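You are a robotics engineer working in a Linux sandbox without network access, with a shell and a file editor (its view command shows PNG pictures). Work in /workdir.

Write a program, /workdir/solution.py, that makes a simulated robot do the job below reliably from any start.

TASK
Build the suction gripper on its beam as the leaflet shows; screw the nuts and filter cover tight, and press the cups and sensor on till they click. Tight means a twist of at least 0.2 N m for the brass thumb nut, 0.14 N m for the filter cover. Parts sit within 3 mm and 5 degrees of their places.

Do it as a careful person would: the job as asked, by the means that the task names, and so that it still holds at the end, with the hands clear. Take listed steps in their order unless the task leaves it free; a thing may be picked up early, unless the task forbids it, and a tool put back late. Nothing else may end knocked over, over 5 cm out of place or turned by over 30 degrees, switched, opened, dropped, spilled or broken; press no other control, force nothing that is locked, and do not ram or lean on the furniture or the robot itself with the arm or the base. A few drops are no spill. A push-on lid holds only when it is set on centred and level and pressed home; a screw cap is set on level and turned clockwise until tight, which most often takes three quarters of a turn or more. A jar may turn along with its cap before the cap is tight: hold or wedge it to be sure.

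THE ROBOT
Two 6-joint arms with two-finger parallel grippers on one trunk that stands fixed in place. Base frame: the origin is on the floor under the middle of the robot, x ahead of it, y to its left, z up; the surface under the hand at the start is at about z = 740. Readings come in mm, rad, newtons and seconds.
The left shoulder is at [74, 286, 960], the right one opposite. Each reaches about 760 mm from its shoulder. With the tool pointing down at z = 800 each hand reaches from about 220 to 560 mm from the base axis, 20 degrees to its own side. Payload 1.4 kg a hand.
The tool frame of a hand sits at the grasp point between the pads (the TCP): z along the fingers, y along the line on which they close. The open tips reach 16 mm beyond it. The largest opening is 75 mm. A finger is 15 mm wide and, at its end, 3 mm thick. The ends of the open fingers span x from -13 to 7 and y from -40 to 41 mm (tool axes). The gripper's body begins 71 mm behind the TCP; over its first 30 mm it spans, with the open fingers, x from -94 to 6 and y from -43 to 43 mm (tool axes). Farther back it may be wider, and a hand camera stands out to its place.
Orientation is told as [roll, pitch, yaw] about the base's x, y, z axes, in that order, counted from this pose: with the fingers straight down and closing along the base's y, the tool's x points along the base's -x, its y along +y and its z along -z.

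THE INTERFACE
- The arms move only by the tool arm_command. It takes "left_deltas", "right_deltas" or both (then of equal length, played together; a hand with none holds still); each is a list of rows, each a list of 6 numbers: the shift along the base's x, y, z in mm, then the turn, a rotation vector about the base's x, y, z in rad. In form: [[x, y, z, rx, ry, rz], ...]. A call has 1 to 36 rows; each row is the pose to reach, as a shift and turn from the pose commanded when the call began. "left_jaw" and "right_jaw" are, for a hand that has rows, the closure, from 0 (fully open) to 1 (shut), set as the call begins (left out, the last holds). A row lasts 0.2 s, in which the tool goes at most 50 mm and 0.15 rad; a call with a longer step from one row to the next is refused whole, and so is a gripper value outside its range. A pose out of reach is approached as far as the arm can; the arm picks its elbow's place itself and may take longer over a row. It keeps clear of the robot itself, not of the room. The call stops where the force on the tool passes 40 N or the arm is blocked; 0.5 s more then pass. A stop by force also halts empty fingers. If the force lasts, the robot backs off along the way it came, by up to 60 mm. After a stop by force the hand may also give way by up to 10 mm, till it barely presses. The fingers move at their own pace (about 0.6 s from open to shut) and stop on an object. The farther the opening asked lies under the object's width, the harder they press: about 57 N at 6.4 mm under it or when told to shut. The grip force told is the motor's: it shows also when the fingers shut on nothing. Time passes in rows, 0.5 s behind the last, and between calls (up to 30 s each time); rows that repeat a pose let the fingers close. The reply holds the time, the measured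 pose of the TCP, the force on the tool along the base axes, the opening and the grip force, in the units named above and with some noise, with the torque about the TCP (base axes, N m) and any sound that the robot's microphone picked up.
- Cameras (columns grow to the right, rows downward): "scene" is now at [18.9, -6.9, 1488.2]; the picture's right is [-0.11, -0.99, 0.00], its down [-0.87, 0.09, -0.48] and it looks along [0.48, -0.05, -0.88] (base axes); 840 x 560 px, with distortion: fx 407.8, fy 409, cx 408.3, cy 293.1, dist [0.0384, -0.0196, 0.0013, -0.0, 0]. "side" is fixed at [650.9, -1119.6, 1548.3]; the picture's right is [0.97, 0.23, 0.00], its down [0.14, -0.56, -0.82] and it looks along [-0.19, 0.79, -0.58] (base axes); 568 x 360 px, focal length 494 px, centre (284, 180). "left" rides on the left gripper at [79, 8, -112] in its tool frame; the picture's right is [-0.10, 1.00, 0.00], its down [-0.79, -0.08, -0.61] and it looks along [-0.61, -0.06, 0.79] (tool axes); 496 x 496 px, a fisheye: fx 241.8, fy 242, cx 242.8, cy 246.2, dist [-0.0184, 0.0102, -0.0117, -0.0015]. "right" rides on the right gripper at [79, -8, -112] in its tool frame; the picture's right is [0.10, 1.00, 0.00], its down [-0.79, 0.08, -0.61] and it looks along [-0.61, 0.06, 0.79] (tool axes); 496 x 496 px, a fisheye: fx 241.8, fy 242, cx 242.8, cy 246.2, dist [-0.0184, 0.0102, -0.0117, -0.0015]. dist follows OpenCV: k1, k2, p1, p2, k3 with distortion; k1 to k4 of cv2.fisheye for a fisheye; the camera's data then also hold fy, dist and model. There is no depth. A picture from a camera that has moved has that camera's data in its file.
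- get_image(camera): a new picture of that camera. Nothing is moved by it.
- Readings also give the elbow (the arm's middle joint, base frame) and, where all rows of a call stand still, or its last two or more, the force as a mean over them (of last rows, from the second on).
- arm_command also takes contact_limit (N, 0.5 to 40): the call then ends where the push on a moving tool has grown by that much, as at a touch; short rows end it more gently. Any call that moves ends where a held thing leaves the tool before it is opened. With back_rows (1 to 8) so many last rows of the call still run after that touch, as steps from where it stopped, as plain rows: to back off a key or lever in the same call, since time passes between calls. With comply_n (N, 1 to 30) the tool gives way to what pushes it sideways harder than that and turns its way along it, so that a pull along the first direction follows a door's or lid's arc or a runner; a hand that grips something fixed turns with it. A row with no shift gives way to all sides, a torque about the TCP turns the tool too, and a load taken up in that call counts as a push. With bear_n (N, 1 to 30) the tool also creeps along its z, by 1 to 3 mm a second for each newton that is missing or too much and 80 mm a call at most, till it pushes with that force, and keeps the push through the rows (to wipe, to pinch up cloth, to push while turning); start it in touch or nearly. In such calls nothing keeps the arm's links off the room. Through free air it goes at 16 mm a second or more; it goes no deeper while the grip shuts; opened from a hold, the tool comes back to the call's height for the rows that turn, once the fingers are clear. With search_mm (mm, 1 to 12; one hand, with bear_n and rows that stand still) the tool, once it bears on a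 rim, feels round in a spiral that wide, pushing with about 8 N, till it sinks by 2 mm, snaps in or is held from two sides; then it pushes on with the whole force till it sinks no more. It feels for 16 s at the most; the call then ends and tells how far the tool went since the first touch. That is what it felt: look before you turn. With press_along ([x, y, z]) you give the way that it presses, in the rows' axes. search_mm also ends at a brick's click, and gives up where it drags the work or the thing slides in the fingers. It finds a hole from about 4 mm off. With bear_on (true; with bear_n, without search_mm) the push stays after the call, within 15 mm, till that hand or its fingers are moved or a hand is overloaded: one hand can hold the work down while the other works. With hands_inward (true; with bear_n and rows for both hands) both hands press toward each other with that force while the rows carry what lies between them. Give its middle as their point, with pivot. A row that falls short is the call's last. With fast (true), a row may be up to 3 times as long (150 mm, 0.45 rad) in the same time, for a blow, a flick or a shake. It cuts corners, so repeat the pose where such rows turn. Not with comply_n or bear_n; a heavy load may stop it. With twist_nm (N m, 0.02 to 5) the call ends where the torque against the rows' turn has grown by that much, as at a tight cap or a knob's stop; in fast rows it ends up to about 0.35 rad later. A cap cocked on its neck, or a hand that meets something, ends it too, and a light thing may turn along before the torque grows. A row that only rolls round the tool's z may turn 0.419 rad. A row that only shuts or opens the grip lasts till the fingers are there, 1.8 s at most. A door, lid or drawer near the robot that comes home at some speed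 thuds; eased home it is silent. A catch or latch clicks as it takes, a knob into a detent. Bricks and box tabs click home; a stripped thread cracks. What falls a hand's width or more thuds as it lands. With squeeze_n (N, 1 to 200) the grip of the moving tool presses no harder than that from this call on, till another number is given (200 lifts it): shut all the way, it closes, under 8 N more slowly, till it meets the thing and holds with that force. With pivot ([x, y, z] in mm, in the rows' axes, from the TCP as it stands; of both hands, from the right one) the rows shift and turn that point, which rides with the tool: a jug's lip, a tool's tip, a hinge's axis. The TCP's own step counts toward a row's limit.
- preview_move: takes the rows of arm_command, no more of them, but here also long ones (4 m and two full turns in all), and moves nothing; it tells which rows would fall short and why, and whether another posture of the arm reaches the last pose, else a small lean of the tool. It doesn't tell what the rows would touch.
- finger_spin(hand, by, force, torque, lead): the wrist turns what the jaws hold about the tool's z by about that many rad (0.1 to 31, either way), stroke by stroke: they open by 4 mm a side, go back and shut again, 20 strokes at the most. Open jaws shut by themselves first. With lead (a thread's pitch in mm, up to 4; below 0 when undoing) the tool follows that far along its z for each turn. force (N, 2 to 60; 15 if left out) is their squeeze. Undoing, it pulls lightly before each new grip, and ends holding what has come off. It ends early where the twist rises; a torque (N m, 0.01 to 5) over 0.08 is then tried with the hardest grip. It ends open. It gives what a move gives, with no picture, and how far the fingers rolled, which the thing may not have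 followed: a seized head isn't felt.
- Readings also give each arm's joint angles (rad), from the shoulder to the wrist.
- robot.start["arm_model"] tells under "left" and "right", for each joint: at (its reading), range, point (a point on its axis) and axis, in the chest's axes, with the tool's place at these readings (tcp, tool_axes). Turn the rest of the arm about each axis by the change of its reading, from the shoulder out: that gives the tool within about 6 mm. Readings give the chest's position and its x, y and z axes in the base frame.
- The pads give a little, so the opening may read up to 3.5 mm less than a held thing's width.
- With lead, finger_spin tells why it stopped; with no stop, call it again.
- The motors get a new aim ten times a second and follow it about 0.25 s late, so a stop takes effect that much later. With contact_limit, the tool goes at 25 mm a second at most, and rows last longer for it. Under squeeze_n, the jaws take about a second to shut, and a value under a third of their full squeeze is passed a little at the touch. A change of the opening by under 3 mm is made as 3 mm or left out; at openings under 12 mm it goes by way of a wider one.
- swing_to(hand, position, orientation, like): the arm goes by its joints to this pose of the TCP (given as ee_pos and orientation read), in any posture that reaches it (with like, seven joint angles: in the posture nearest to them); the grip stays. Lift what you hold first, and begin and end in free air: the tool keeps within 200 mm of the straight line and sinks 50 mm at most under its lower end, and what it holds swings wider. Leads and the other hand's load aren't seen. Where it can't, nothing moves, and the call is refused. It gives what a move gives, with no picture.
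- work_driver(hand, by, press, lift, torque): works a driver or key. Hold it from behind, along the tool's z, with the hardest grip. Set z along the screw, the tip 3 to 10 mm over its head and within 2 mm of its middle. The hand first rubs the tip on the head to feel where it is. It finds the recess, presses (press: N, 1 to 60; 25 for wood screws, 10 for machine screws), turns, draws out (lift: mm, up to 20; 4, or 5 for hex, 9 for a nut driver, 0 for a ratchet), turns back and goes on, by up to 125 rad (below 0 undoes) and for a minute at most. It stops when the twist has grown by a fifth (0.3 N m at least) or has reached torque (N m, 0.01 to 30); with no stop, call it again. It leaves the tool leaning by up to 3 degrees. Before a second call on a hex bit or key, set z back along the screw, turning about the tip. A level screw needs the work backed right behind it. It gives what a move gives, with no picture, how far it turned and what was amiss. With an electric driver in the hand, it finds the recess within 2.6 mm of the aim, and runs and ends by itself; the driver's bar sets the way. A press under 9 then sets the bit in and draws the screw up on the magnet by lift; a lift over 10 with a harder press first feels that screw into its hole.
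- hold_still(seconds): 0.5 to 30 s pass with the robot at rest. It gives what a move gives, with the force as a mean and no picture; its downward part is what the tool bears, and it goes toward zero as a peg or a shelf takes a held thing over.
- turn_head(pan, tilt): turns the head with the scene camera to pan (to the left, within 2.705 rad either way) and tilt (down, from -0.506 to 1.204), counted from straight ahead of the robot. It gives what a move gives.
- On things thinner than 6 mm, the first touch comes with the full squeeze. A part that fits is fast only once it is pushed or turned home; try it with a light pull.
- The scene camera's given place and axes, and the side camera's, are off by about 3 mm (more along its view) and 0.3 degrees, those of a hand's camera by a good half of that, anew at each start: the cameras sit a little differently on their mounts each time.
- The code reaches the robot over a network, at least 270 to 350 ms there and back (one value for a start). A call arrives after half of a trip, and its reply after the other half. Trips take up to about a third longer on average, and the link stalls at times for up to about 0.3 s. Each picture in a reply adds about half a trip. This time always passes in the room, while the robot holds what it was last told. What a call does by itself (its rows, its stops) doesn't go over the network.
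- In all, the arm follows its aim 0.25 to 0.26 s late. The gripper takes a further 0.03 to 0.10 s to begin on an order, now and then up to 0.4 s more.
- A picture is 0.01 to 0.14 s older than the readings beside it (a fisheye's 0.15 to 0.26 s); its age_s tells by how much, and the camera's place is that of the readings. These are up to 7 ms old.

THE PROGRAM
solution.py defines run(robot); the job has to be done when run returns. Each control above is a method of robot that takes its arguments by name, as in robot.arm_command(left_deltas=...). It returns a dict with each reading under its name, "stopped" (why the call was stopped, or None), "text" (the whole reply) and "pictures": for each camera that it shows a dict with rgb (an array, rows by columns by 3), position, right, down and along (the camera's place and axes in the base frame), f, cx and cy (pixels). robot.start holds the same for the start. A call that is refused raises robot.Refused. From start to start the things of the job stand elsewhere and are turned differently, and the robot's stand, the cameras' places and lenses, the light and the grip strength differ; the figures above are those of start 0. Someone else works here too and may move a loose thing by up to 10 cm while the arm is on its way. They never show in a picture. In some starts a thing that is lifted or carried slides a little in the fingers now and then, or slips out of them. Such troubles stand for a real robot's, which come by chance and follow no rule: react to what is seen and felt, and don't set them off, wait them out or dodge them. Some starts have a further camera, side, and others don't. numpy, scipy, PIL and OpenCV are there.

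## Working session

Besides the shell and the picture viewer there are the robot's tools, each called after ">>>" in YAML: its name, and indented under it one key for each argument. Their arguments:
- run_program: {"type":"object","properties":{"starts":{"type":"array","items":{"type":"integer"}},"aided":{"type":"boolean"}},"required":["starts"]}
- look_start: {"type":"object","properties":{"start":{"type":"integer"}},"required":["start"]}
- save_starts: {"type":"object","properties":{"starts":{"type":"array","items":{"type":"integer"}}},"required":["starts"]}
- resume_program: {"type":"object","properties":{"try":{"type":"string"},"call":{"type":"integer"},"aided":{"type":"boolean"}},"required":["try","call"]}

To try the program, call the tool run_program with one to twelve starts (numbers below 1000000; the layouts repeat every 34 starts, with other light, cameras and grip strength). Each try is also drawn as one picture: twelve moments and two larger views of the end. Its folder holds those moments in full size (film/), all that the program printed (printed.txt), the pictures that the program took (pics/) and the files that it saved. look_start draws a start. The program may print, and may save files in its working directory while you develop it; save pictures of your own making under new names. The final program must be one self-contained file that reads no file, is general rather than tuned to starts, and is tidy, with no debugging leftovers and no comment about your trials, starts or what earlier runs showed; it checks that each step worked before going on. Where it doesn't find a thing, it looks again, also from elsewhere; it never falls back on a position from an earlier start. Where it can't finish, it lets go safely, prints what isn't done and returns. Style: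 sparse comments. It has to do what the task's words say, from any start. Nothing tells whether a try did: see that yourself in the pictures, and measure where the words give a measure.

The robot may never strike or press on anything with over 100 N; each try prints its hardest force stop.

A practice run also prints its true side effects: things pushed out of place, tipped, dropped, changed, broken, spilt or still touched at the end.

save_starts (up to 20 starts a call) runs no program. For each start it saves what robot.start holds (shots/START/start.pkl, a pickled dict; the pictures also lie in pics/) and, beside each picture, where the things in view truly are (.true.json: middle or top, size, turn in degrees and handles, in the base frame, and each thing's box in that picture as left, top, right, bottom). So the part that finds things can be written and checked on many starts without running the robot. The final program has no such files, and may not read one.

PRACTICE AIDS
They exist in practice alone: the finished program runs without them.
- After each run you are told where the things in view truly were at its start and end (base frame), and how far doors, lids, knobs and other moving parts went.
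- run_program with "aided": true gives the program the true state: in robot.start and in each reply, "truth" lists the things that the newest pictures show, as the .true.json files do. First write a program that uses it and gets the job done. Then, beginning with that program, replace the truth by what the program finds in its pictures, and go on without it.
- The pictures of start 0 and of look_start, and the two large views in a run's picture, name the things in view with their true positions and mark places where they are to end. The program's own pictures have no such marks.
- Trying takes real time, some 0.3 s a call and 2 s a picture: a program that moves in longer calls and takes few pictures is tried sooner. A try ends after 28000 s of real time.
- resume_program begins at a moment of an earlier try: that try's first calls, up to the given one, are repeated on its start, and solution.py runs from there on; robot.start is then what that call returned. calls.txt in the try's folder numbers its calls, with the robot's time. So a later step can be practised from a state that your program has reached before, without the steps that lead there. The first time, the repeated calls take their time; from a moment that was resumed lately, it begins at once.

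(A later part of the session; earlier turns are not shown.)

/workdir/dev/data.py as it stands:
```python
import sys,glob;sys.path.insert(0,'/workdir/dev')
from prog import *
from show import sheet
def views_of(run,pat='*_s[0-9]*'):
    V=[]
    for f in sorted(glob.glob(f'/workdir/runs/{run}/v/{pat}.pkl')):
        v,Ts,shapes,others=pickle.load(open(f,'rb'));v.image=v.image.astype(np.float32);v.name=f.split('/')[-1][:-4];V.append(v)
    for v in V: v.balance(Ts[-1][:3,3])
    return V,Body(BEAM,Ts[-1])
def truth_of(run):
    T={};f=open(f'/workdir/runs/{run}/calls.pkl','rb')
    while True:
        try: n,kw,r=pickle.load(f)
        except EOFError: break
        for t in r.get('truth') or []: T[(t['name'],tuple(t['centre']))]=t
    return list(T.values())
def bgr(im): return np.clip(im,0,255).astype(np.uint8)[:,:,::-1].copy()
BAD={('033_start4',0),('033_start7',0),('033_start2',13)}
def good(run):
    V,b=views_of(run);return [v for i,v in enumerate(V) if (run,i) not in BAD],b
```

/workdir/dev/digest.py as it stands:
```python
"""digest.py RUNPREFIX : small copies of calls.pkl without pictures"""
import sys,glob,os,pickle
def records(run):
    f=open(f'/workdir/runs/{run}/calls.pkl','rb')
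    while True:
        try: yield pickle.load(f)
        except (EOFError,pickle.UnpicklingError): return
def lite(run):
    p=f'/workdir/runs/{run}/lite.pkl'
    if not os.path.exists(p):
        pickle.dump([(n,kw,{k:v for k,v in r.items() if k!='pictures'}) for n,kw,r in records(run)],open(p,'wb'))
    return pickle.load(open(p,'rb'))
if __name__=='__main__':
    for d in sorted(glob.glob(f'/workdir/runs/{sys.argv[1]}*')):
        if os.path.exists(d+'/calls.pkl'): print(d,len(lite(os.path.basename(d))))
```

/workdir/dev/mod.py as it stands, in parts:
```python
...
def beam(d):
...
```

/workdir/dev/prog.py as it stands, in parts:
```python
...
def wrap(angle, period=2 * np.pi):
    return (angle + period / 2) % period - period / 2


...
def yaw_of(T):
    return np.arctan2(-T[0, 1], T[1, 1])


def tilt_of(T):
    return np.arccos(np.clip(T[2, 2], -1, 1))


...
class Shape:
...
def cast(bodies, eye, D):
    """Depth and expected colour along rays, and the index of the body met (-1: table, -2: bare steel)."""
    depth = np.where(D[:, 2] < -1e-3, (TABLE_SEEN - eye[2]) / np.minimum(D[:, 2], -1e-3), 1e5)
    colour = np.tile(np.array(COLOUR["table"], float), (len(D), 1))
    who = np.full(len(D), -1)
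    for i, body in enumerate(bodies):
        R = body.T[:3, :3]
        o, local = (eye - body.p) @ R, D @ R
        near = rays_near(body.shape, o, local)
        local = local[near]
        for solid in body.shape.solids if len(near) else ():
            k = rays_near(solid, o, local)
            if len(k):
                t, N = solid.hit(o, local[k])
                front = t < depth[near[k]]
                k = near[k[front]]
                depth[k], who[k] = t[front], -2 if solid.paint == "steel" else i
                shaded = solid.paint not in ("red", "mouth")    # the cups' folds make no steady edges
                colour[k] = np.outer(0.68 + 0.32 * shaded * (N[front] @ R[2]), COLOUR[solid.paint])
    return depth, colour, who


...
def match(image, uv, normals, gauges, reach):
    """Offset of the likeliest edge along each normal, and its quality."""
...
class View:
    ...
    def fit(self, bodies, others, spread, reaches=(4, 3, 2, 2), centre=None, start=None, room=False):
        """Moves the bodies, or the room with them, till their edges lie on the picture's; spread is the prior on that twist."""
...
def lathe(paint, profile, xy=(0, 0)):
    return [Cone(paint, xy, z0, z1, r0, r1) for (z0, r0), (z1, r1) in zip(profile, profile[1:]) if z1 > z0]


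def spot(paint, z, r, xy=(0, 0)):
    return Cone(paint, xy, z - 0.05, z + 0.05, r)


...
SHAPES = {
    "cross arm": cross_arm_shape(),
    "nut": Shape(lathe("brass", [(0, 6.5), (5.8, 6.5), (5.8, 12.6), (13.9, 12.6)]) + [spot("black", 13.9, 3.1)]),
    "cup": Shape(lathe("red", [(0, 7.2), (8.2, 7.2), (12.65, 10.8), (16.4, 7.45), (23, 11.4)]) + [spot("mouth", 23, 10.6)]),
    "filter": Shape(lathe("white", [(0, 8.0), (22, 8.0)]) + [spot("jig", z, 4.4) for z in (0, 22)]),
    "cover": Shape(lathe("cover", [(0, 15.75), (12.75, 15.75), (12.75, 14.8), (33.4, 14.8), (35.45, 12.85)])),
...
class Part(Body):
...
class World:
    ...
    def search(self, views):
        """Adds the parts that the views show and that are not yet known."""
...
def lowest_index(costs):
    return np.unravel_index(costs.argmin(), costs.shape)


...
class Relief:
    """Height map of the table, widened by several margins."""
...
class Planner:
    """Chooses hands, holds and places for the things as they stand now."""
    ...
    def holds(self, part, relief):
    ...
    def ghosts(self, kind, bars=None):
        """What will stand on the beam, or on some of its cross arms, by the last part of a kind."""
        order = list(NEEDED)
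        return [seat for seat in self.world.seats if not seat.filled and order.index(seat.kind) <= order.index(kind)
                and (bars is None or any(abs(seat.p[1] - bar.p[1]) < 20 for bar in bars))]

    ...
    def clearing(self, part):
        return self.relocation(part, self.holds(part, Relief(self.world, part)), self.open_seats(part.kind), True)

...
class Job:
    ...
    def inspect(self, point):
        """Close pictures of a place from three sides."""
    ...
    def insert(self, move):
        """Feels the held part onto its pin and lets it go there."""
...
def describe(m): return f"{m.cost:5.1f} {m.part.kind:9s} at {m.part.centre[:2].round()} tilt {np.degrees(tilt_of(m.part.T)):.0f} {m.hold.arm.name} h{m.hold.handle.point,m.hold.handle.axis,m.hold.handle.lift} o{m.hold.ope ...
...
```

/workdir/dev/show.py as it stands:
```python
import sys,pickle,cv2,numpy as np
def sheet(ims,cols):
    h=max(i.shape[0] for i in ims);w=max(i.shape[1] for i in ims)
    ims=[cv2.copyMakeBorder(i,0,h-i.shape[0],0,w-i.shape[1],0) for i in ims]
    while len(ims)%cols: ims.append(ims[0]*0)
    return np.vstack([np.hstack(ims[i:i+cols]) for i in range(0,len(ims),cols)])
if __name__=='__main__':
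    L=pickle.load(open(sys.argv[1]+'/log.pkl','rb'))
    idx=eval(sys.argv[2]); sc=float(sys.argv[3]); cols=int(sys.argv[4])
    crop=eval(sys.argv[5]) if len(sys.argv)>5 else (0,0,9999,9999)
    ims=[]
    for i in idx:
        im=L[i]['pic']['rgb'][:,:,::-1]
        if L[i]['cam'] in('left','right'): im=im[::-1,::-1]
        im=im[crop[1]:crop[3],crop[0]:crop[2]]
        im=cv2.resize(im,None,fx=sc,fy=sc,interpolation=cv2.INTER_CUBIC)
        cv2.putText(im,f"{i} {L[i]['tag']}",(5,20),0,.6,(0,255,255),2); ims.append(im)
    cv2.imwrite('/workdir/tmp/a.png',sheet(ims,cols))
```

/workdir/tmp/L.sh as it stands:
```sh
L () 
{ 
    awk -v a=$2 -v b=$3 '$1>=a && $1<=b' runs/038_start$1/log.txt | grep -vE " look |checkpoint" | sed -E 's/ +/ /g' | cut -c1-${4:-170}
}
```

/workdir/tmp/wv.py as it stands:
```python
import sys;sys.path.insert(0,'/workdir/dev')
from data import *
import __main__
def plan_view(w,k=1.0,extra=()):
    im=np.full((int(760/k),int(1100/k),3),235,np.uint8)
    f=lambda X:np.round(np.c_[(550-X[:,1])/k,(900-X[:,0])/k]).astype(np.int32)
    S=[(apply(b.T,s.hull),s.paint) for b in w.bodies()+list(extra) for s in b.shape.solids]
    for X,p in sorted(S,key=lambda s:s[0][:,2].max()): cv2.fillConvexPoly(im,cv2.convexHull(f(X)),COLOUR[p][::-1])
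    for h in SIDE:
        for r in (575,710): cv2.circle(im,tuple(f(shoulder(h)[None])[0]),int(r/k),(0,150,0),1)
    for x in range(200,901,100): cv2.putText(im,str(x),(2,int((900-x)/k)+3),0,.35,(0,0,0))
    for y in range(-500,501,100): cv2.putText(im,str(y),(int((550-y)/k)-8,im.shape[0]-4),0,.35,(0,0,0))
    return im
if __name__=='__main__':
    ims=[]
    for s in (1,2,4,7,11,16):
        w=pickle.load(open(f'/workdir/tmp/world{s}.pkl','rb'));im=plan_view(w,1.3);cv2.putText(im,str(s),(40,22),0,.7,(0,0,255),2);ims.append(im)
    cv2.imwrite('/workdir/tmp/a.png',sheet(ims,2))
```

```bash
cd /workdir; cat > tmp/ck.py <<'EOF'
import sys,pickle;sys.path.insert(0,'/workdir/dev');import prog;from prog import *
sys.modules['prog']=prog
def load(path):
    j,n=pickle.load(open('/workdir/runs/'+path,'rb'))
    for p in j.world.loose+j.world.seats: p.shape=SHAPES[p.kind]
    upgrade(j)
    return j
def upgrade(j):
    if hasattr(prog,'upgrade_job'): prog.upgrade_job(j)
def showholds(P,p,rel=None):
    for h in P.holds(p,rel or Relief(P.world,p)):
        i,k=lowest_index(h.costs);print('   ',h.arm.name,h.handle.point,h.handle.axis,h.handle.lift,h.opening,round(np.degrees(wrap(h.headings[i]))),round(np.degrees(LEANS[k])),h.costs[i,k].round(1))
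EOF
cat > tmp/p3.py <<'EOF'
from ck import *
j=load('038_start8/ck/77.pkl');w=j.world;P=Planner(w,j.arms)
print('beam',w.beam.p,'leaflet',w.leaflet[0].p,np.degrees(yaw_of(w.leaflet[0].T)))
p=[p for p in w.loose if p.kind=='cross arm' and p.p[0]>660 and p.p[1]<200][0];print(p.p,np.degrees(yaw_of(p.T)))
showholds(P,p);print('later');showholds(P,p,Relief(w,p,P.ghosts('cross arm')))
m=P.clearing(p);print(m.part and describe(m))
j=load('038_start2/ck/646.pkl');w=j.world;P=Planner(w,j.arms)
print('beam',w.beam.p,'leaflet',w.leaflet[0].p,np.degrees(yaw_of(w.leaflet[0].T)))
for p in w.loose: print(p.kind,p.centre,round(np.degrees(tilt_of(p.T))))
p=[p for p in w.loose if p.kind=='nut'][0];showholds(P,p)
j=load('038_start2/ck/30.pkl');w=j.world;P=Planner(w,j.arms)
p=[p for p in w.loose if p.kind=='nut' and p.p[0]>700][0];print(p.centre,np.degrees(tilt_of(p.T)));showholds(P,p)
EOF
cd tmp; python3 p3.py; cd ..; . tmp/L.sh; L 10 374 402; python3 - <<'EOF'
import sys;sys.path.insert(0,'/workdir/dev')
from digest import lite
import numpy as np
c=lite('038_start10')
for i in range(392,401):
    n,kw,r=c[i]
    print(i,n,np.round(r.get('right_joint angles',[]),2),r.get('right_ee_pos'),r.get('right_elbow'),[ (k,v) for k,v in r.items() if 'reach' in k])
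EOF
```

```text
beam [591.47  33.13 740.  ] leaflet [726.   59.9 740. ] 1.5000000000000002
[671.53 138.68 740.  ] 164.52928309012563
    left (0, -56.15, 35) None 0 26.6 -7 40 7.7
later
    left (0, -56.15, 35) None 0 26.6 -38 45 8.3
 15.4 cross arm at [672. 139.] tilt 0 left h((0, -56.15, 35), None, 0) o27 pick(-15,50) -> [ 470.  -237.5] (-60,50)
beam [596.82 -28.23 740.  ] leaflet [731.  -82.5 740. ] -0.0
nut [758.53 214.03 746.97] 0
cup [ 681.43 -237.98  751.52] 0
cup [ 466.18 -335.69  751.53] 0
cup [ 458.35 -415.48  751.53] 0
cup [ 521.17 -207.98  751.53] 0
cup [ 391.24 -377.65  751.85] 77
cup [516.75 146.43 751.53] 0
cup [658.47 -38.3  751.52] 0
cover [ 518.69 -124.89  757.73] 0
filter [ 345.09 -224.03  751.05] 0
sensor [376.29 -21.43 754.95] 0
cup [ 661.82 -184.51  751.52] 0
[758.53 214.03 746.97] 1.7075472925031877e-06
 374 921.1 measure nut 0.66 110 [ 0.1 -0.2 -0.26 0.01 -0.1 -0. ]
 374 921.1 ===== 4.8 nut at [197. 108.] tilt 0 left h((0, 0, 13), None, 0) o42 pick(-30,-5) -> [287.5 -12.5] (-60,-5)
 377 928.9 refit nut 0.02 95 [ 0.12 -0.13 0.01 0. 0. -0. ] [196.84 107.59 746.98]
 377 928.9 absent? nut [196.84 107.59 746.98] 0.02 95.97 0.36
 377 928.9 blob ['nut', 'sensor'] [ 292.46 -357.59] 0.65 0.33 ('nut', array([ 294.8, -356.3, 747. ]), 0)
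 377 928.9 blob ['nut', 'sensor'] [202.86 103.75] 0.64 0.06 ('sensor', array([200.9, 103.4, 755. ]), 0)
 377 928.9 blob ['cup'] [ 223.15 -220.33] 0.85 0.36 ('cup', array([ 221.8, -219.2, 749.9]), 75)
 377 928.9 TROUBLE Trouble('the nut is not where it was')
 392 967.8 blob ['nut', 'sensor'] [197.08 103.94] 0.89 0.3 ('nut', array([196. , 104.1, 747. ]), 0)
 392 967.8 blob ['nut', 'sensor'] [ 293.98 -355.33] 0.76 0.3 ('sensor', array([ 295.2, -351.8, 749. ]), 90)
 392 967.8 ===== 5.0 nut at [196. 104.] tilt 0 right h((0, 0, 13), None, 0) o42 pick(157,45) -> SEAT [ 446. -160.] (22,45)
 397 987.6 refit nut 0.25 108 [-4.69 7.78 0.74 -0. -0. -0. ] [196.04 104.07 746.98]
 397 987.6 absent? nut [196.04 104.07 746.98] 0.25 108.06 0.96
 398 989.5 ! right hand out of reach, approached as far as the arm can=row 3 (row 3: the arm would meet the robot's body; short by 23.0 mm and 0.035 rad)
 398 989.5 TROUBLE Trouble('the right arm fell short')
 399 990.6 ! right hand out of reach, approached as far as the arm can=row 1 (row 1: the arm would meet the robot's body; short by 16.0 mm and 0.07 rad)
 399 990.6 TROUBLE Trouble('the right arm fell short')
 400 991.6 ! right hand out of reach, approached as far as the arm can=row 1 (row 1: the arm would meet the robot's body; short by 25.0 mm and 0.122 rad)
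 400 991.6 TROUBLE Trouble('the right arm fell short')
 401 992.6 ! right hand out of reach, approached as far as the arm can=row 1 (row 1: the arm would meet the robot's body; short by 21.0 mm and 0.105 rad)
 401 992.6 TROUBLE Trouble('the right arm fell short')
 402 993.6 ! right hand out of reach, approached as far as the arm can=row 1 (row 1: the arm would meet the robot's body; short by 23.0 mm and 0.105 rad)
 402 993.6 TROUBLE Trouble('the right arm fell short')
392 get_image [] None None []
393 arm_command [-0.14 -0.18  0.    1.96  1.24  1.54 -0.16] [269.7, -330.5, 982.9] [34.1, -296.0, 1220.1] []
394 arm_command [-0.14 -0.18  0.    1.96  1.24  1.54 -0.16] [269.7, -330.5, 982.9] [34.1, -296.0, 1220.1] []
395 arm_command [ 1.04  0.7   0.    1.29  1.27  0.77 -1.79] [195.2, 110.2, 898.5] [155.0, -136.1, 1163.1] []
396 arm_command [ 1.04  0.82  0.    1.46  0.99  0.78 -1.78] [195.3, 106.9, 805.0] [167.0, -116.0, 1139.8] []
397 get_image [] None None []
398 arm_command [ 1.06  0.84  0.    1.44  0.96  0.78 -1.75] [190.8, 116.6, 800.8] [164.9, -110.0, 1135.8] [('right hand out of reach, approached as far as the arm can', "row 3 (row 3: the arm would meet the robot's body; short by 23.0 mm and 0.035 rad)")]
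399 arm_command [ 1.06  0.84  0.    1.44  0.96  0.78 -1.75] [190.9, 116.9, 800.8] [164.9, -110.0, 1135.8] [('right hand out of reach, approached as far as the arm can', "row 1 (row 1: the arm would meet the robot's body; short by 16.0 mm and 0.07 rad)")]
400 arm_command [ 1.06  0.84  0.    1.44  0.96  0.78 -1.75] [190.9, 117.0, 800.9] [164.9, -110.0, 1135.8] [('right hand out of reach, approached as far as the arm can', "row 1 (row 1: the arm would meet the robot's body; short by 25.0 mm and 0.122 rad)")]
```

```bash
cd /workdir; cat tmp/p1.py | head -60; cat tmp/far.py; ls shots | tr '\n' ' '
```

```text
import sys;sys.path.insert(0,'/workdir/dev');sys.path.insert(0,'/workdir/tmp')
from data import *
import mock
from wv import plan_view
def describe(m): return f"{m.cost:5.1f} {m.part.kind:9s} at {m.part.centre[:2].round()} tilt {np.degrees(tilt_of(m.part.T)):.0f} {m.hold.arm.name} h{m.hold.handle.point,m.hold.handle.axis,m.hold.handle.lift} o{m.hold.opening:.0f} pick({np.degrees(wrap(m.heading)):.0f},{np.degrees(m.lean):.0f}) -> {'SEAT '+str(m.seat.p[:2].round()) if m.seat else m.spot} ({np.degrees(wrap(m.end_heading)):.0f},{np.degrees(m.end_lean):.0f})"
def simulate(w,arms,verbose=True):
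    n=0;t0=time.time()
    for kind in NEEDED:
        while any(not s.filled for s in w.seats if s.kind==kind):
            t=time.time();P=Planner(w,arms);m=P.next_move(kind);n+=1
            if m.part is None or n>60: print('STUCK',kind,[p.centre.round() for p in w.loose if p.kind==kind]);return
            extra=''
            if m.seat:
                m.seat.filled=True;w.loose.remove(m.part)
                if kind in('nut','cover'): a,l,h0,h1=Planner(w,arms).sweep(m.seat,HANDLES[kind][0].width+14);extra=f'sweep {a.name} {np.degrees([l,h0,h1]).round()}'
                if kind in('cup','sensor'): a,h,l=Planner(w,arms).stance(m.seat.p+UP*22,m.seat);extra=f'press {a.name} {np.degrees([h,l]).round()}'
            else:
                D=grasp_pose(np.r_[m.spot,750],m.end_heading,m.end_lean)@inv(grasp_pose(m.hold.point,m.heading,m.lean));T=D@m.part.T
                if verbose: line=describe(m)
                R=T[:3,:3]
                if R[2,2]>.9: R=rz(yaw_of(T))
                else: ax=np.cross(R[:,2],UP);R=expm(-unit(ax)*np.arcsin(R[2,2]))@R
                new=w.resting(m.part.kind,R,apply(T,m.part.shape.centre)[:2]);w.loose[w.loose.index(m.part)]=new
            if verbose: print(describe(m),extra,f'{time.time()-t:.1f}s')
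    print('moves',n,'time',round(time.time()-t0))
if __name__=='__main__':
  for s in eval(sys.argv[1]):
    old=pickle.load(open(f'/workdir/tmp/world{s}.pkl','rb'));w=World(old.beam);w.plates=old.plates;w.leaflet=[Body(LEAFLET,b.T) for b in old.leaflet];w.top=old.top;w.wall=GRID[w.top][:,1].max()
    w.loose=[Part(p.kind,p.T) for p in old.loose];print('=====',s,w.beam.p,w.wall)
    start=type('R',(),dict(start=pickle.load(open(f'/workdir/shots/{s}/start.pkl','rb'))))
    simulate(w,[Arm(start,h) for h in SIDE])
import json,glob,pickle,numpy as np
Bs=pickle.load(open('tmp/beams.pkl','rb'))
for s in range(34):
    T={}
    for f in glob.glob(f'shots/{s}/pics/*.true.json'):
        for t in json.load(open(f))['things']:
            T[(t['name'],tuple(t['centre']))]=t
    o=[]
    for (n,c),t in T.items():
        r=min(np.hypot(c[0]-60,c[1]-g*300) for g in(-1,1))
        if r>600: o.append((int(r),n.split()[-1],int(c[0]),int(c[1])))
    b=Bs[s][:2,3]
    rc=max(min(np.hypot(b[0]+56-60,b[1]+y-g*300) for g in(-1,1)) for y in(-138,-46,46,138))
    print(s,np.round(b),'cup r',int(rc),len(T),sorted(o)[::-1])
0 1 10 11 12 13 14 15 16 17 18 19 2 20 21 22 23 24 25 26 27 28 29 3 30 31 32 33 34 35 4 5 6 7 8 9 
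```

```bash
cd /workdir; python3 tmp/far.py; ls tmp/world*.pkl | tr '\n' ' '; cat tmp/wv.py | head -40
```

```text
0 [493. -20.] cup r 560 16 [(601, 'cup', 660, -262)]
1 [594.  33.] cup r 655 16 [(675, 'nut', 734, 343), (667, 'cup', 722, -211), (657, 'cup', 654, 17), (647, 'nut', 668, 77)]
2 [597. -28.] cup r 656 16 [(702, 'nut', 758, 222), (653, 'cup', 656, -32), (630, 'cup', 660, -107), (622, 'cup', 679, -232)]
3 [499.  35.] cup r 572 16 []
4 [546. -18.] cup r 606 16 [(603, 'cup', 649, -170)]
5 [497.  26.] cup r 567 16 [(604, 'cup', 591, 12)]
6 [494.  25.] cup r 563 16 []
7 [538. -26.] cup r 602 16 [(628, 'cup', 622, -18)]
8 [591.  31.] cup r 652 16 [(641, 'nut', 696, 383), (637, 'arm', 675, 134), (614, 'arm', 660, 434)]
9 [547. -18.] cup r 607 16 []
10 [446. -22.] cup r 520 16 []
11 [494.  24.] cup r 563 16 []
12 [440.  27.] cup r 519 16 []
13 [600.  31.] cup r 660 16 [(672, 'nut', 731, 254), (625, 'arm', 654, 103), (619, 'cup', 660, -145), (615, 'element', 674, -347)]
14 [548. -21.] cup r 609 16 [(610, 'cup', 624, -66)]
15 [492. -22.] cup r 560 16 []
16 [641.  36.] cup r 699 16 [(743, 'cup', 783, -127), (732, 'cup', 782, -178), (658, 'nut', 715, 367)]
17 [500. -18.] cup r 565 16 [(624, 'nut', 680, 224)]
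18 [597.  36.] cup r 660 16 [(737, 'arm', 792, 387), (635, 'arm', 677, 149), (629, 'nut', 688, 344), (621, 'nut', 680, 252), (607, 'element', 666, -346)]
19 [499.  28.] cup r 569 16 [(629, 'element', 686, -230)]
20 [444.  29.] cup r 523 16 []
21 [547. -30.] cup r 612 16 [(638, 'nut', 637, 26)]
22 [491.  31.] cup r 564 16 []
23 [588. -19.] cup r 644 16 [(733, 'nut', 793, 272), (678, 'cup', 689, -46), (641, 'cup', 680, -137), (628, 'nut', 662, 121), (624, 'nut', 672, 178)]
24 [496.  30.] cup r 568 16 []
25 [537. -11.] cup r 595 16 []
26 [546. -25.] cup r 610 16 [(617, 'nut', 616, -32)]
27 [491. -21.] cup r 559 16 []
28 [585. -24.] cup r 644 16 [(665, 'nut', 668, 29), (649, 'nut', 709, 304), (608, 'cup', 657, -182)]
29 [497. -26.] cup r 566 16 []
30 [495. -19.] cup r 561 16 []
31 [493. -27.] cup r 564 16 [(655, 'cup', 714, -251)]
32 [596.  27.] cup r 655 16 [(659, 'nut', 709, 416), (655, 'cup', 684, 100), (643, 'arm', 678, -122), (610, 'nut', 659, 182)]
33 [442. -22.] cup r 517 16 []
tmp/world1.pkl tmp/world11.pkl tmp/world16.pkl tmp/world2.pkl tmp/world4.pkl tmp/world7.pkl import sys;sys.path.insert(0,'/workdir/dev')
from data import *
import __main__
def plan_view(w,k=1.0,extra=()):
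    im=np.full((int(760/k),int(1100/k),3),235,np.uint8)
    f=lambda X:np.round(np.c_[(550-X[:,1])/k,(900-X[:,0])/k]).astype(np.int32)
    S=[(apply(b.T,s.hull),s.paint) for b in w.bodies()+list(extra) for s in b.shape.solids]
    for X,p in sorted(S,key=lambda s:s[0][:,2].max()): cv2.fillConvexPoly(im,cv2.convexHull(f(X)),COLOUR[p][::-1])
    for h in SIDE:
        for r in (575,710): cv2.circle(im,tuple(f(shoulder(h)[None])[0]),int(r/k),(0,150,0),1)
    for x in range(200,901,100): cv2.putText(im,str(x),(2,int((900-x)/k)+3),0,.35,(0,0,0))
    for y in range(-500,501,100): cv2.putText(im,str(y),(int((550-y)/k)-8,im.shape[0]-4),0,.35,(0,0,0))
    return im
if __name__=='__main__':
    ims=[]
    for s in (1,2,4,7,11,16):
        w=pickle.load(open(f'/workdir/tmp/world{s}.pkl','rb'));im=plan_view(w,1.3);cv2.putText(im,str(s),(40,22),0,.7,(0,0,255),2);ims.append(im)
    cv2.imwrite('/workdir/tmp/a.png',sheet(ims,2))
```

```bash
cd /workdir; cat > tmp/s1.py <<'EOF'
import glob,re,collections,numpy as np,sys
S=collections.defaultdict(list)
for f in glob.glob(f'/workdir/runs/{sys.argv[1]}_start*/log.txt'):
    for l in open(f):
        m=re.search(r' (refit|held|measure) (cross arm|\w+) ([\d.]+) (\d+)',l)
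        if m: S[m[1],m[2]].append((float(m[3]),int(m[4])))
for k in sorted(S):
    a=np.array(S[k]);print(k,len(a),'score',np.percentile(a[:,0],[2,5,10,25,50,75,90]).round(2),'count',np.percentile(a[:,1],[2,10,50]).round())
EOF
python3 tmp/s1.py 038; grep -hE "twirl (cover|filter|sensor)|measure (cover|filter|sensor)|held (cover|filter|sensor)|  push|hover" runs/038_start{11,27,4}/log.txt | awk '/filter/{p=1} p' | grep -v "hover.*\[(" | sed -E 's/ +/ /g' | cut -c1-150 | grep -vE "^ ?[0-9]+ [0-9.]+ push" | head -90
```

```text
('held', 'cover') 3 score [0.8  0.81 0.81 0.83 0.86 0.86 0.87] count [64. 65. 69.]
('held', 'cross arm') 107 score [0.62 0.65 0.67 0.7  0.75 0.78 0.8 ] count [ 54.  85. 147.]
('held', 'cup') 487 score [0.05 0.15 0.45 0.69 0.78 0.84 0.87] count [41. 60. 79.]
('held', 'filter') 7 score [0.17 0.19 0.22 0.26 0.27 0.28 0.38] count [34. 52. 70.]
('held', 'nut') 152 score [0.27 0.36 0.52 0.58 0.62 0.67 0.72] count [47. 58. 68.]
('held', 'sensor') 33 score [0.26 0.26 0.26 0.27 0.34 0.56 0.77] count [ 74.  99. 121.]
('measure', 'cover') 6 score [0.7  0.73 0.78 0.89 0.9  0.91 0.92] count [101. 107. 118.]
('measure', 'cross arm') 48 score [0.73 0.74 0.77 0.81 0.84 0.88 0.9 ] count [139. 148. 166.]
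('measure', 'cup') 95 score [0.09 0.14 0.35 0.61 0.67 0.72 0.76] count [123. 140. 164.]
('measure', 'filter') 1 score [0.59 0.59 0.59 0.59 0.59 0.59 0.59] count [109. 109. 109.]
('measure', 'nut') 459 score [0.13 0.15 0.37 0.5  0.6  0.65 0.69] count [ 84.  93. 106.]
('measure', 'sensor') 4 score [0.1  0.1  0.1  0.1  0.11 0.23 0.45] count [156. 156. 156.]
('refit', 'cover') 2 score [0.87 0.87 0.88 0.88 0.9  0.92 0.92] count [106. 108. 117.]
('refit', 'cross arm') 127 score [0.5  0.51 0.57 0.64 0.7  0.76 0.8 ] count [113. 176. 190.]
('refit', 'cup') 234 score [0.   0.04 0.22 0.45 0.53 0.62 0.7 ] count [  0.  61. 166.]
('refit', 'filter') 15 score [0.26 0.29 0.31 0.38 0.5  0.54 0.64] count [ 58.  69. 112.]
('refit', 'nut') 143 score [0.   0.25 0.35 0.45 0.54 0.62 0.66] count [ 24. 100. 108.]
('refit', 'sensor') 35 score [0.3  0.34 0.42 0.48 0.69 0.8  0.86] count [ 70. 123. 143.]
 68 150.3 held filter 0.26 71 [-0.7 -0.66 -1.28 0.17 -0.17 0. ] 14.8 range 0.0 -0.0
 127 258.1 held sensor 0.7 90 [-0.3 0.5 -0.85 0.23 -0.61 -0.47] 33.5 range 0.0 -0.0
 978 2252.8 hover [0. 0.] [0.26 0.13] [ 1.48 0.12 12.48] [-1.16 -0.25] []
 707 1808.0 hover [0. 0.] [-0.18 0.13] [ 0.95 0.06 12.34] [-0.44 -0.24] []
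1554 3425.8 held filter 0.16 29 [ 0. 0.15 0.53 0.04 -0.03 -0. ] 15.4 range 0.0 -0.0
1569 3455.3 held filter 0.27 73 [ 0.15 0.23 0.02 0.21 -0.09 0. ] 15.4 range 0.0 -0.0
1573 3461.0 held filter 0.26 71 [ 0.16 0.06 -0.06 0.22 -0.15 0. ] 15.4 range 0.0 -0.0
1576 3468.0 twirl filter [ 0.75 0.64 13.51] [5.58 0.27 2.4 ] 15.4
1580 3473.1 held filter 0.28 70 [ 0.04 0.09 -0.25 0.06 -0.2 0. ] 15.4 range 0.0 -0.0
1585 3483.0 twirl filter [-1.15 -0.21 13.8 ] [5.49 1.09 2.6 ] 15.4
1593 3494.2 held filter 0.28 69 [ 0.02 0.05 -0.19 0.11 -0.27 0. ] 15.4 range 0.0 -0.0
1594 3498.2 twirl filter [ 1.57 -0.2 8.12] [ 7.22 0.46 -0.9 ] 15.4
1600 3507.4 measure filter 0.59 109 [ 0.03 0.11 0.92 -0.39 0.22 0. ]
1610 3525.1 held cover 0.8 70 [ 0.8 0.61 -0.38 -0.05 1.34 0.01] 29.0 range 0.0 -0.0
1612 3527.9 held cover 0.86 69 [ 0.18 0.1 -0.15 -0.04 0.54 -0. ] 29.0 range 0.0 -0.0
1617 3535.4 held cover 0.87 64 [ 0.06 0.03 0.04 -0.01 0.39 -0. ] 29.0 range 0.0 -0.0
1620 3540.7 hover [0.62 0. ] [1.28 0.04 9.11] [ 0.34 -0.11] []
1621 3544.8 twirl cover [-0.55 1.55 4.34] [ 5.25 0.82 -0.6 ] 29.0
1625 3550.2 measure cover 0.93 99 [-0.12 0.06 4.37 -0.1 -0.37 0. ]
1628 3556.7 measure cover 0.68 119 [-0.36 0.05 5.52 -0.11 -0.45 -0. ]
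1641 3602.0 measure cover 0.9 115 [-0.54 0.13 3.13 -0.93 -0.68 0. ]
1652 3647.3 measure cover 0.89 118 [-0.5 0.11 1.04 -0.93 -0.09 0.01]
1657 3662.1 measure cover 0.9 117 [-0.49 0.1 0.5 -0.83 -0.22 0.01]
1668 3681.0 measure cover 0.91 125 [-0.35 -0.22 0.35 -0.01 0.33 0.01]
1677 3701.2 held sensor 0.76 121 [-0.22 0.52 0.03 -0.01 -0.2 -0.22] 33.6 range 0.0 -0.0
1695 3742.5 held sensor 0.93 99 [-0.46 -0.43 -0.13 0.2 -0.26 0.04] 33.6 range 0.0 -0.0
1713 3781.9 held sensor 0.54 125 [-0.82 -0.11 0.06 0.08 0.92 0.01] 33.3 range 0.0 -0.0
1720 3792.2 held sensor 0.55 121 [-0.12 0.03 0.06 0.06 0.28 0.03] 33.3 range 0.0 -0.0
1722 3795.7 hover [0.62 0. ] [ 0.97 0.22 10.56] [-0.09 0.19] []
1723 3798.7 twirl sensor [-1.33 0.36 6.78] [ 2.3 -0.7 3.5] 33.3
1731 3809.8 held sensor 0.55 121 [-0.1 0. 0.05 0.01 0.11 0.01] 33.3 range 0.0 -0.0
1732 3811.9 hover [-0.62 0. ] [-0.21 0.12 11.29] [-0.01 0.16] []
1733 3815.0 twirl sensor [-2.51 0.09 6.39] [1.5 0.3 2.5] 33.3
1748 3842.8 measure sensor 0.11 156 [-0.13 -0.01 -0.67 -0.61 -1.42 0.34]
1765 3882.1 held sensor 0.77 95 [ 0.27 -0.11 0.8 0.29 0.55 -0.15] 33.3 range 0.0 -0.0
1780 3914.7 held sensor 0.55 45 [-0.13 0.04 -0.49 -0.09 0.09 -0. ] 33.3 range 0.0 -0.0
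1799 3948.6 held sensor 0.56 125 [-0.68 -0.08 -0.07 0.1 0.86 -0.08] 33.3 range 0.0 -0.0
1802 3952.8 held sensor 0.56 121 [-0.08 0. 0.09 0.02 0.29 -0.03] 33.3 range 0.0 -0.0
1804 3956.4 hover [0.25 0. ] [ 0.35 0.08 10.84] [ 0.48 -0.01] []
1805 3959.4 twirl sensor [-3.79 0.73 5.18] [ 1.7 -0.3 3.6] 33.3
1820 3987.5 measure sensor 0.1 156 [-0.12 0.01 -0.24 -0.64 -1.17 0.3 ]
1839 4034.5 held sensor 0.34 99 [-0.21 0.07 0.53 0.01 0.04 -0.25] 33.6 range 0.0 -0.0
1858 4067.6 held sensor 0.3 125 [-0.32 -0.05 0.13 -0.02 -0.05 -0.08] 33.6 range 0.0 -0.0
1863 4074.9 held sensor 0.27 121 [-0.14 0. 0.14 -0.07 -0.05 -0.01] 33.6 range 0.0 -0.0
1868 4083.1 hover [0.25 0. ] [-2.61 1.53 10.68] [-0.08 0.15] []
1869 4086.1 twirl sensor [-3.78 1.44 6.76] [ 2.4 -1.9 3.7] 33.6
1873 4091.5 held sensor 0.26 121 [-0.09 -0.01 0.1 -0.01 0.02 0. ] 33.6 range 0.0 -0.0
1877 4098.2 hover [-1. 0.] [-0.62 0.09 12.21] [0.02 0.52] []
1878 4101.3 twirl sensor [-3.71 -0.25 7.73] [ 3.1 -0.79 6.9 ] 33.6
1883 4108.0 held sensor 0.27 121 [-0.07 0.01 0.04 -0.08 -0.06 -0.02] 33.6 range 0.0 -0.0
1884 4110.4 hover [1.75 0. ] [ 2.37 -0.26 11.71] [-0.16 -0.38] []
1885 4113.4 twirl sensor [0.49 0.35 9.02] [ 1.2 -1. 4. ] 33.6
1891 4121.6 held sensor 0.26 121 [-0.09 -0.03 0.09 0.01 0.01 -0.02] 33.6 range 0.0 -0.0
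1892 4123.9 hover [-1.88 0. ] [-1.07 0.02 11.88] [-0.18 0.36] []
1893 4127.1 twirl sensor [-3.86 -0.16 8.32] [ 1.9 -0.5 3.1] 33.6
1897 4132.2 held sensor 0.27 121 [-0.05 -0.03 0.06 0.01 -0.01 -0.01] 33.6 range 0.0 -0.0
1898 4134.6 hover [1.38 0. ] [ 1.49 0.15 11.09] [ 0.29 -0.41] []
1899 4137.6 twirl sensor [0.48 0.43 7.88] [ 2. -0.1 4.2] 33.6
1904 4144.3 held sensor 0.27 121 [-0.04 0.04 0.02 -0.02 -0.06 -0.02] 33.6 range 0.0 -0.0
1906 4148.0 hover [3.25 0. ] [ 3.97 -0.17 12.25] [ 0.27 -0.07] []
1907 4151.1 twirl sensor [2.14 0.27 8.83] [ 1.4 -1.7 3.6] 33.6
1912 4157.9 held sensor 0.27 121 [-0.04 0. 0.07 -0.01 -0.05 0. ] 33.6 range 0.0 -0.0
1917 4165.9 hover [ 0. -1.25] [ 0.52 -1.37 11.07] [-0.18 -0.1 ] []
1918 4169.0 twirl sensor [-0.19 -4.05 10.26] [ 2.7 -0.69 6.3 ] 33.6
1923 4175.6 held sensor 0.28 121 [-0.02 0. -0.02 -0.03 -0.05 -0.01] 33.6 range 0.0 -0.0
1924 4178.0 hover [0. 1.38] [ 0.42 1.45 12.36] [-0.17 0.03] []
1925 4181.1 twirl sensor [-2.27 2.06 8.95] [ 3.6 -1.29 6.8 ] 33.6
1931 4189.6 held sensor 0.28 125 [-0.07 -0.01 0.05 0.02 0. -0.03] 33.6 range 0.0 -0.0
1934 4194.9 hover [-3.12 0. ] [-2.88 0.22 10.9 ] [ 0.25 -0.02] []
1935 4198.0 twirl sensor [-5.4 -1.96 7.68] [ 1.2 -0.3 3.5] 33.6
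1938 4201.9 held sensor 0.28 122 [-0.04 -0.04 0.03 0. -0.07 -0. ] 33.6 range 0.0 -0.0
1941 4207.1 hover [ 2.12 -1.5 ] [ 2.54 -1.62 10.16] [-0.03 -0.42] []
1942 4210.2 twirl sensor [ 0.56 -1.28 7.52] [ 3.2 -0.89 4.5 ] 33.6
1946 4215.8 held sensor 0.29 125 [-0.02 0.01 0.01 0.01 -0.14 -0.01] 33.6 range 0.0 -0.0
1948 4219.8 held sensor 0.25 125 [-0.03 -0. 0.03 -0. -0.09 -0.01] 33.6 range 0.0 -0.0
1963 4245.1 held sensor 0.27 120 [-0.12 0.01 0.12 0.06 -0.02 -0.09] 33.6 range 0.0 -0.0
1970 4255.6 held sensor 0.26 119 [-0.09 -0.05 0.13 -0.05 0.04 -0.02] 33.6 range 0.0 -0.0
1971 4257.8 hover [0.25 0. ] [ 0.6 -0.15 12.31] [ 0.1 -0.21] []
1972 4260.9 twirl sensor [-1.6 0.31 7.3 ] [1. 0.4 2.5] 33.6
1977 4267.5 held sensor 0.27 120 [-0.12 -0.05 0.13 0.05 0.07 -0.01] 33.6 range 0.0 -0.0
1979 4271.3 hover [-1. 0.] [-0.27 -0.07 11.69] [ 0.06 -0.12] []
1980 4274.4 twirl sensor [-4.66 -0.6 6.22] [ 2.2 -0.9 3.7] 33.6
1995 4302.1 measure sensor 0.1 156 [-0.1 0.01 0.13 -0.73 -1.08 0.35]
2015 4351.3 held sensor 0.95 99 [ 0.09 -0.01 -0.11 0.05 0.02 -0.47] 33.6 range 0.0 -0.0
2031 4380.3 held sensor 0.54 121 [-0.76 -0.07 0.04 0. 1. 0.04] 33.3 range 0.0 -0.0
2036 4387.8 held sensor 0.53 120 [-0.15 -0. 0.03 0.03 0.38 0.01] 33.3 range 0.0 -0.0
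2040 4394.4 hover [-0.12 0. ] [ 0.19 0.13 11.15] [-0.03 0.12] []
2041 4397.5 twirl sensor [-1.52 -0.87 7.39] [ 2.7 -0.99 3.6 ] 33.3
2045 4402.6 held sensor 0.54 119 [-0.14 0.02 0.09 -0.01 0.16 0.02] 33.3 range 0.0 -0.0
2046 4404.9 hover [-1.38 0. ] [-1.02 -0.09 10.92] [0.21 0.24] []
```

```bash
cd /workdir; cat dev/sv.py; grep -l "held filter" runs/038_start*/log.txt; grep -l "1863.*held sensor" runs/038_start*/log.txt; python3 dev/sv.py 038_start4 "1[578][0267][03]_held*" 5 3 70 ; ls runs/038_start4/v | grep -E "1[578][0267][03]_held"
```

```text
"""sv.py RUN "glob,glob" [k] [cols] [crop around first body, px] : overlays of saved views -> tmp/a.png"""
import sys,glob;sys.path.insert(0,'/workdir/dev')
from prog import *
from show import sheet
k=float(sys.argv[3]) if len(sys.argv)>3 else 2;cols=int(sys.argv[4]) if len(sys.argv)>4 else 3;crop=int(sys.argv[5]) if len(sys.argv)>5 else 0
ims=[]
for f in sorted(sum((glob.glob(f'/workdir/runs/{sys.argv[1]}/v/{g}.pkl') for g in sys.argv[2].split(',')),[])):
    v,Ts,shapes,others=pickle.load(open(f,'rb'));v.image=v.image.astype(np.float32);B=[Body(s[0],T,s[1]) if isinstance(s,tuple) else Body(s,T) for s,T in zip(shapes,Ts)]
    im=overlay(v,B if len(sys.argv)<7 else [],[o for o in others if all(norm(o.p-b.p)>1e-6 for b in B)],k)
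    if crop:
        u=v.project(apply(B[0].T,B[0].shape.centre));u=(v.lens.size-1-u if v.lens.fisheye else u)
        im=cv2.getRectSubPix(im,(int(2*crop*k),int(2*crop*k)),tuple(float(x) for x in k*u))
    cv2.putText(im,f.split('/')[-1][:-4],(5,18),0,.6,(0,255,255),2);ims.append(im)
cv2.imwrite('/workdir/tmp/a.png',sheet(ims,cols))
runs/038_start11/log.txt
runs/038_start12/log.txt
runs/038_start4/log.txt
runs/038_start4/log.txt
1500_held.pkl
1520_held.pkl
1573_held.pkl
1720_held.pkl
1863_held.pkl
1873_held.pkl
```

```bash
cd /workdir; python3 dev/sv.py 038_start4 "1573_held,1677_held,1720_held,1863_held" 4 4 55; cp tmp/a.png tmp/b.png; python3 dev/sv.py 038_start4 "1573_held,1677_held,1720_held,1863_held" 4 4 55 raw; python3 -c "
import cv2,numpy as np
cv2.imwrite('tmp/a.png',np.vstack([cv2.imread('tmp/a.png'),cv2.imread('tmp/b.png')]))"
```

```text
(no output)
```

View /workdir/tmp/a.png

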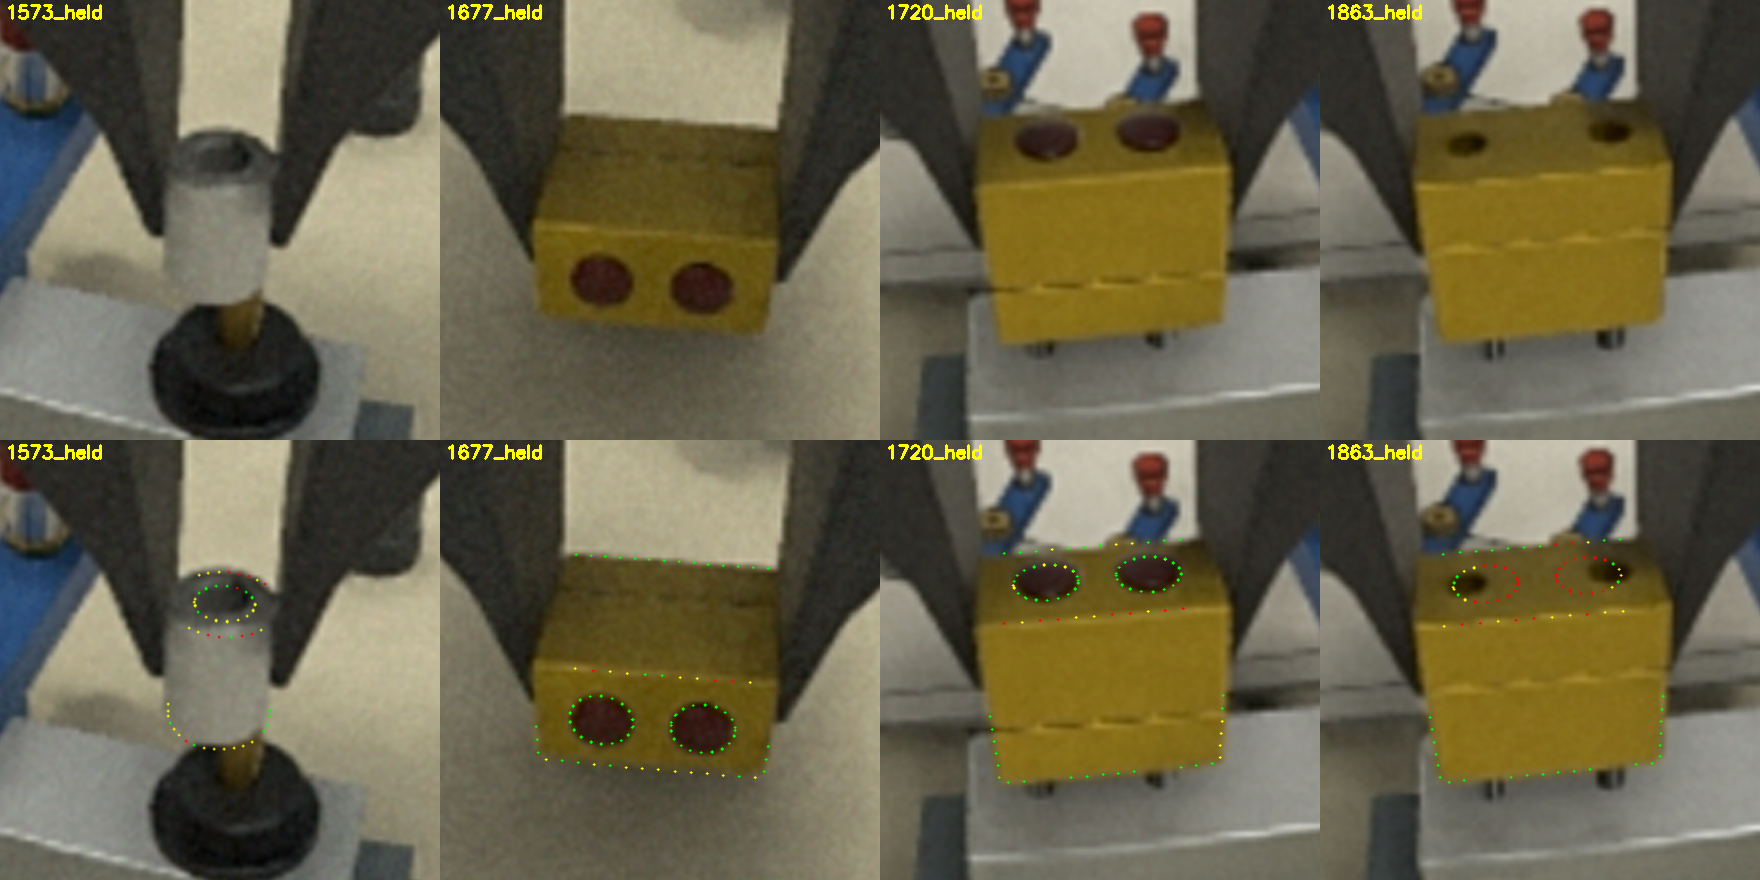

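```bash
cd /workdir; cat > tmp/v1.py <<'EOF'
import sys,glob,re;sys.path.insert(0,'/workdir/dev')
import prog;from prog import *
sys.modules['prog']=prog
import inspect
src=inspect.getsource(prog.cast)
src=src.replace('shaded = solid.paint not in ("red", "mouth")','shaded = solid.paint not in FLAT').replace('0.68 + 0.32 * shaded','FLAT.get(solid.paint,0.68) + 0.32 * shaded')
exec(src,prog.__dict__)
items=[]
for f in sorted(glob.glob('/workdir/runs/038_start*/log.txt')):
    d=f[:-7];n=0
    for l in open(f):
        m=re.match(r' *(\d+) .* (refit|held|measure) (filter|sensor) ([\d.]+)',l)
        if m and not(m[3]=='sensor' and (float(m[4])<0.35 or (int(m[1])>2000))):
            items.append((d,int(m[1]),m[2],m[3]))
data=[]
for d,n,tag,kind in items:
    v,Ts,shapes,others=pickle.load(open(f'{d}v/{n:04d}_{tag}.pkl','rb'));v.image=v.image.astype(np.float32);data.append((tag,kind,v,Ts[0],others))
print(len(data))
for name,flat,bore,L in (('now',{},4.4,22),('f.75',dict(white=.75,yellow=.75),4.4,22),('f.85',dict(white=.85,yellow=.85),4.4,22),('f.95',dict(white=.95,yellow=.95),4.4,22),('b4',dict(white=.85,yellow=.85),4.0,22),('b3.6',dict(white=.85,yellow=.85),3.6,22),('b4 now',{},4.0,22),('b3.6 now',{},3.6,22),('L21',dict(white=.85,yellow=.85),4.0,21)):
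    prog.FLAT=dict(red=.68,mouth=.68,**flat)
    SHAPES['filter']=Shape(lathe("white", [(0, 8.0), (L, 8.0)]) + [spot("jig", z, bore) for z in (0, L)])
    R={}
    for tag,kind,v,T,others in data:
        p=Part(kind,T);f=v.fit([p],others,[1.5,1.5,1.5,.02,.02,.02],(4,3,2,2),p.centre);R.setdefault((kind,tag),[]).append((f.score,f.count))
    print(name,{k[0][0]+k[1][0]:(len(v),*np.round(np.mean(v,0),2)) for k,v in sorted(R.items())})
EOF
python3 tmp/v1.py | sed 's/np.float64//g'
```

```text
62
now {'fh': (7, (0.37), (64.29)), 'fm': (1, (0.57), (109.0)), 'fr': (15, (0.49), (103.16)), 'sh': (11, (0.67), (107.09)), 'sr': (28, (0.67), (134.79))}
f.75 {'fh': (7, (0.55), (57.37)), 'fm': (1, (0.77), (100.0)), 'fr': (15, (0.45), (95.41)), 'sh': (11, (0.8), (97.0)), 'sr': (28, (0.68), (120.86))}
f.85 {'fh': (7, (0.5), (57.94)), 'fm': (1, (0.75), (99.0)), 'fr': (15, (0.43), (95.01)), 'sh': (11, (0.76), (97.0)), 'sr': (28, (0.64), (120.86))}
f.95 {'fh': (7, (0.29), (58.37)), 'fm': (1, (0.55), (99.0)), 'fr': (15, (0.37), (95.01)), 'sh': (11, (0.7), (97.0)), 'sr': (28, (0.59), (120.86))}
b4 {'fh': (7, (0.53), (56.26)), 'fm': (1, (0.81), (97.0)), 'fr': (15, (0.5), (93.32)), 'sh': (11, (0.76), (97.0)), 'sr': (28, (0.64), (120.86))}
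b3.6 {'fh': (7, (0.53), (52.55)), 'fm': (1, (0.76), (93.0)), 'fr': (15, (0.5), (89.81)), 'sh': (11, (0.76), (97.0)), 'sr': (28, (0.64), (120.86))}
b4 now {'fh': (7, (0.42), (62.75)), 'fm': (1, (0.63), (107.0)), 'fr': (15, (0.54), (101.33)), 'sh': (11, (0.67), (107.09)), 'sr': (28, (0.67), (134.79))}
b3.6 now {'fh': (7, (0.43), (59.46)), 'fm': (1, (0.57), (103.0)), 'fr': (15, (0.54), (97.96)), 'sh': (11, (0.67), (107.09)), 'sr': (28, (0.67), (134.79))}
L21 {'fh': (7, (0.54), (56.41)), 'fm': (1, (0.84), (95.0)), 'fr': (15, (0.47), (93.35)), 'sh': (11, (0.76), (97.0)), 'sr': (28, (0.64), (120.86))}
```

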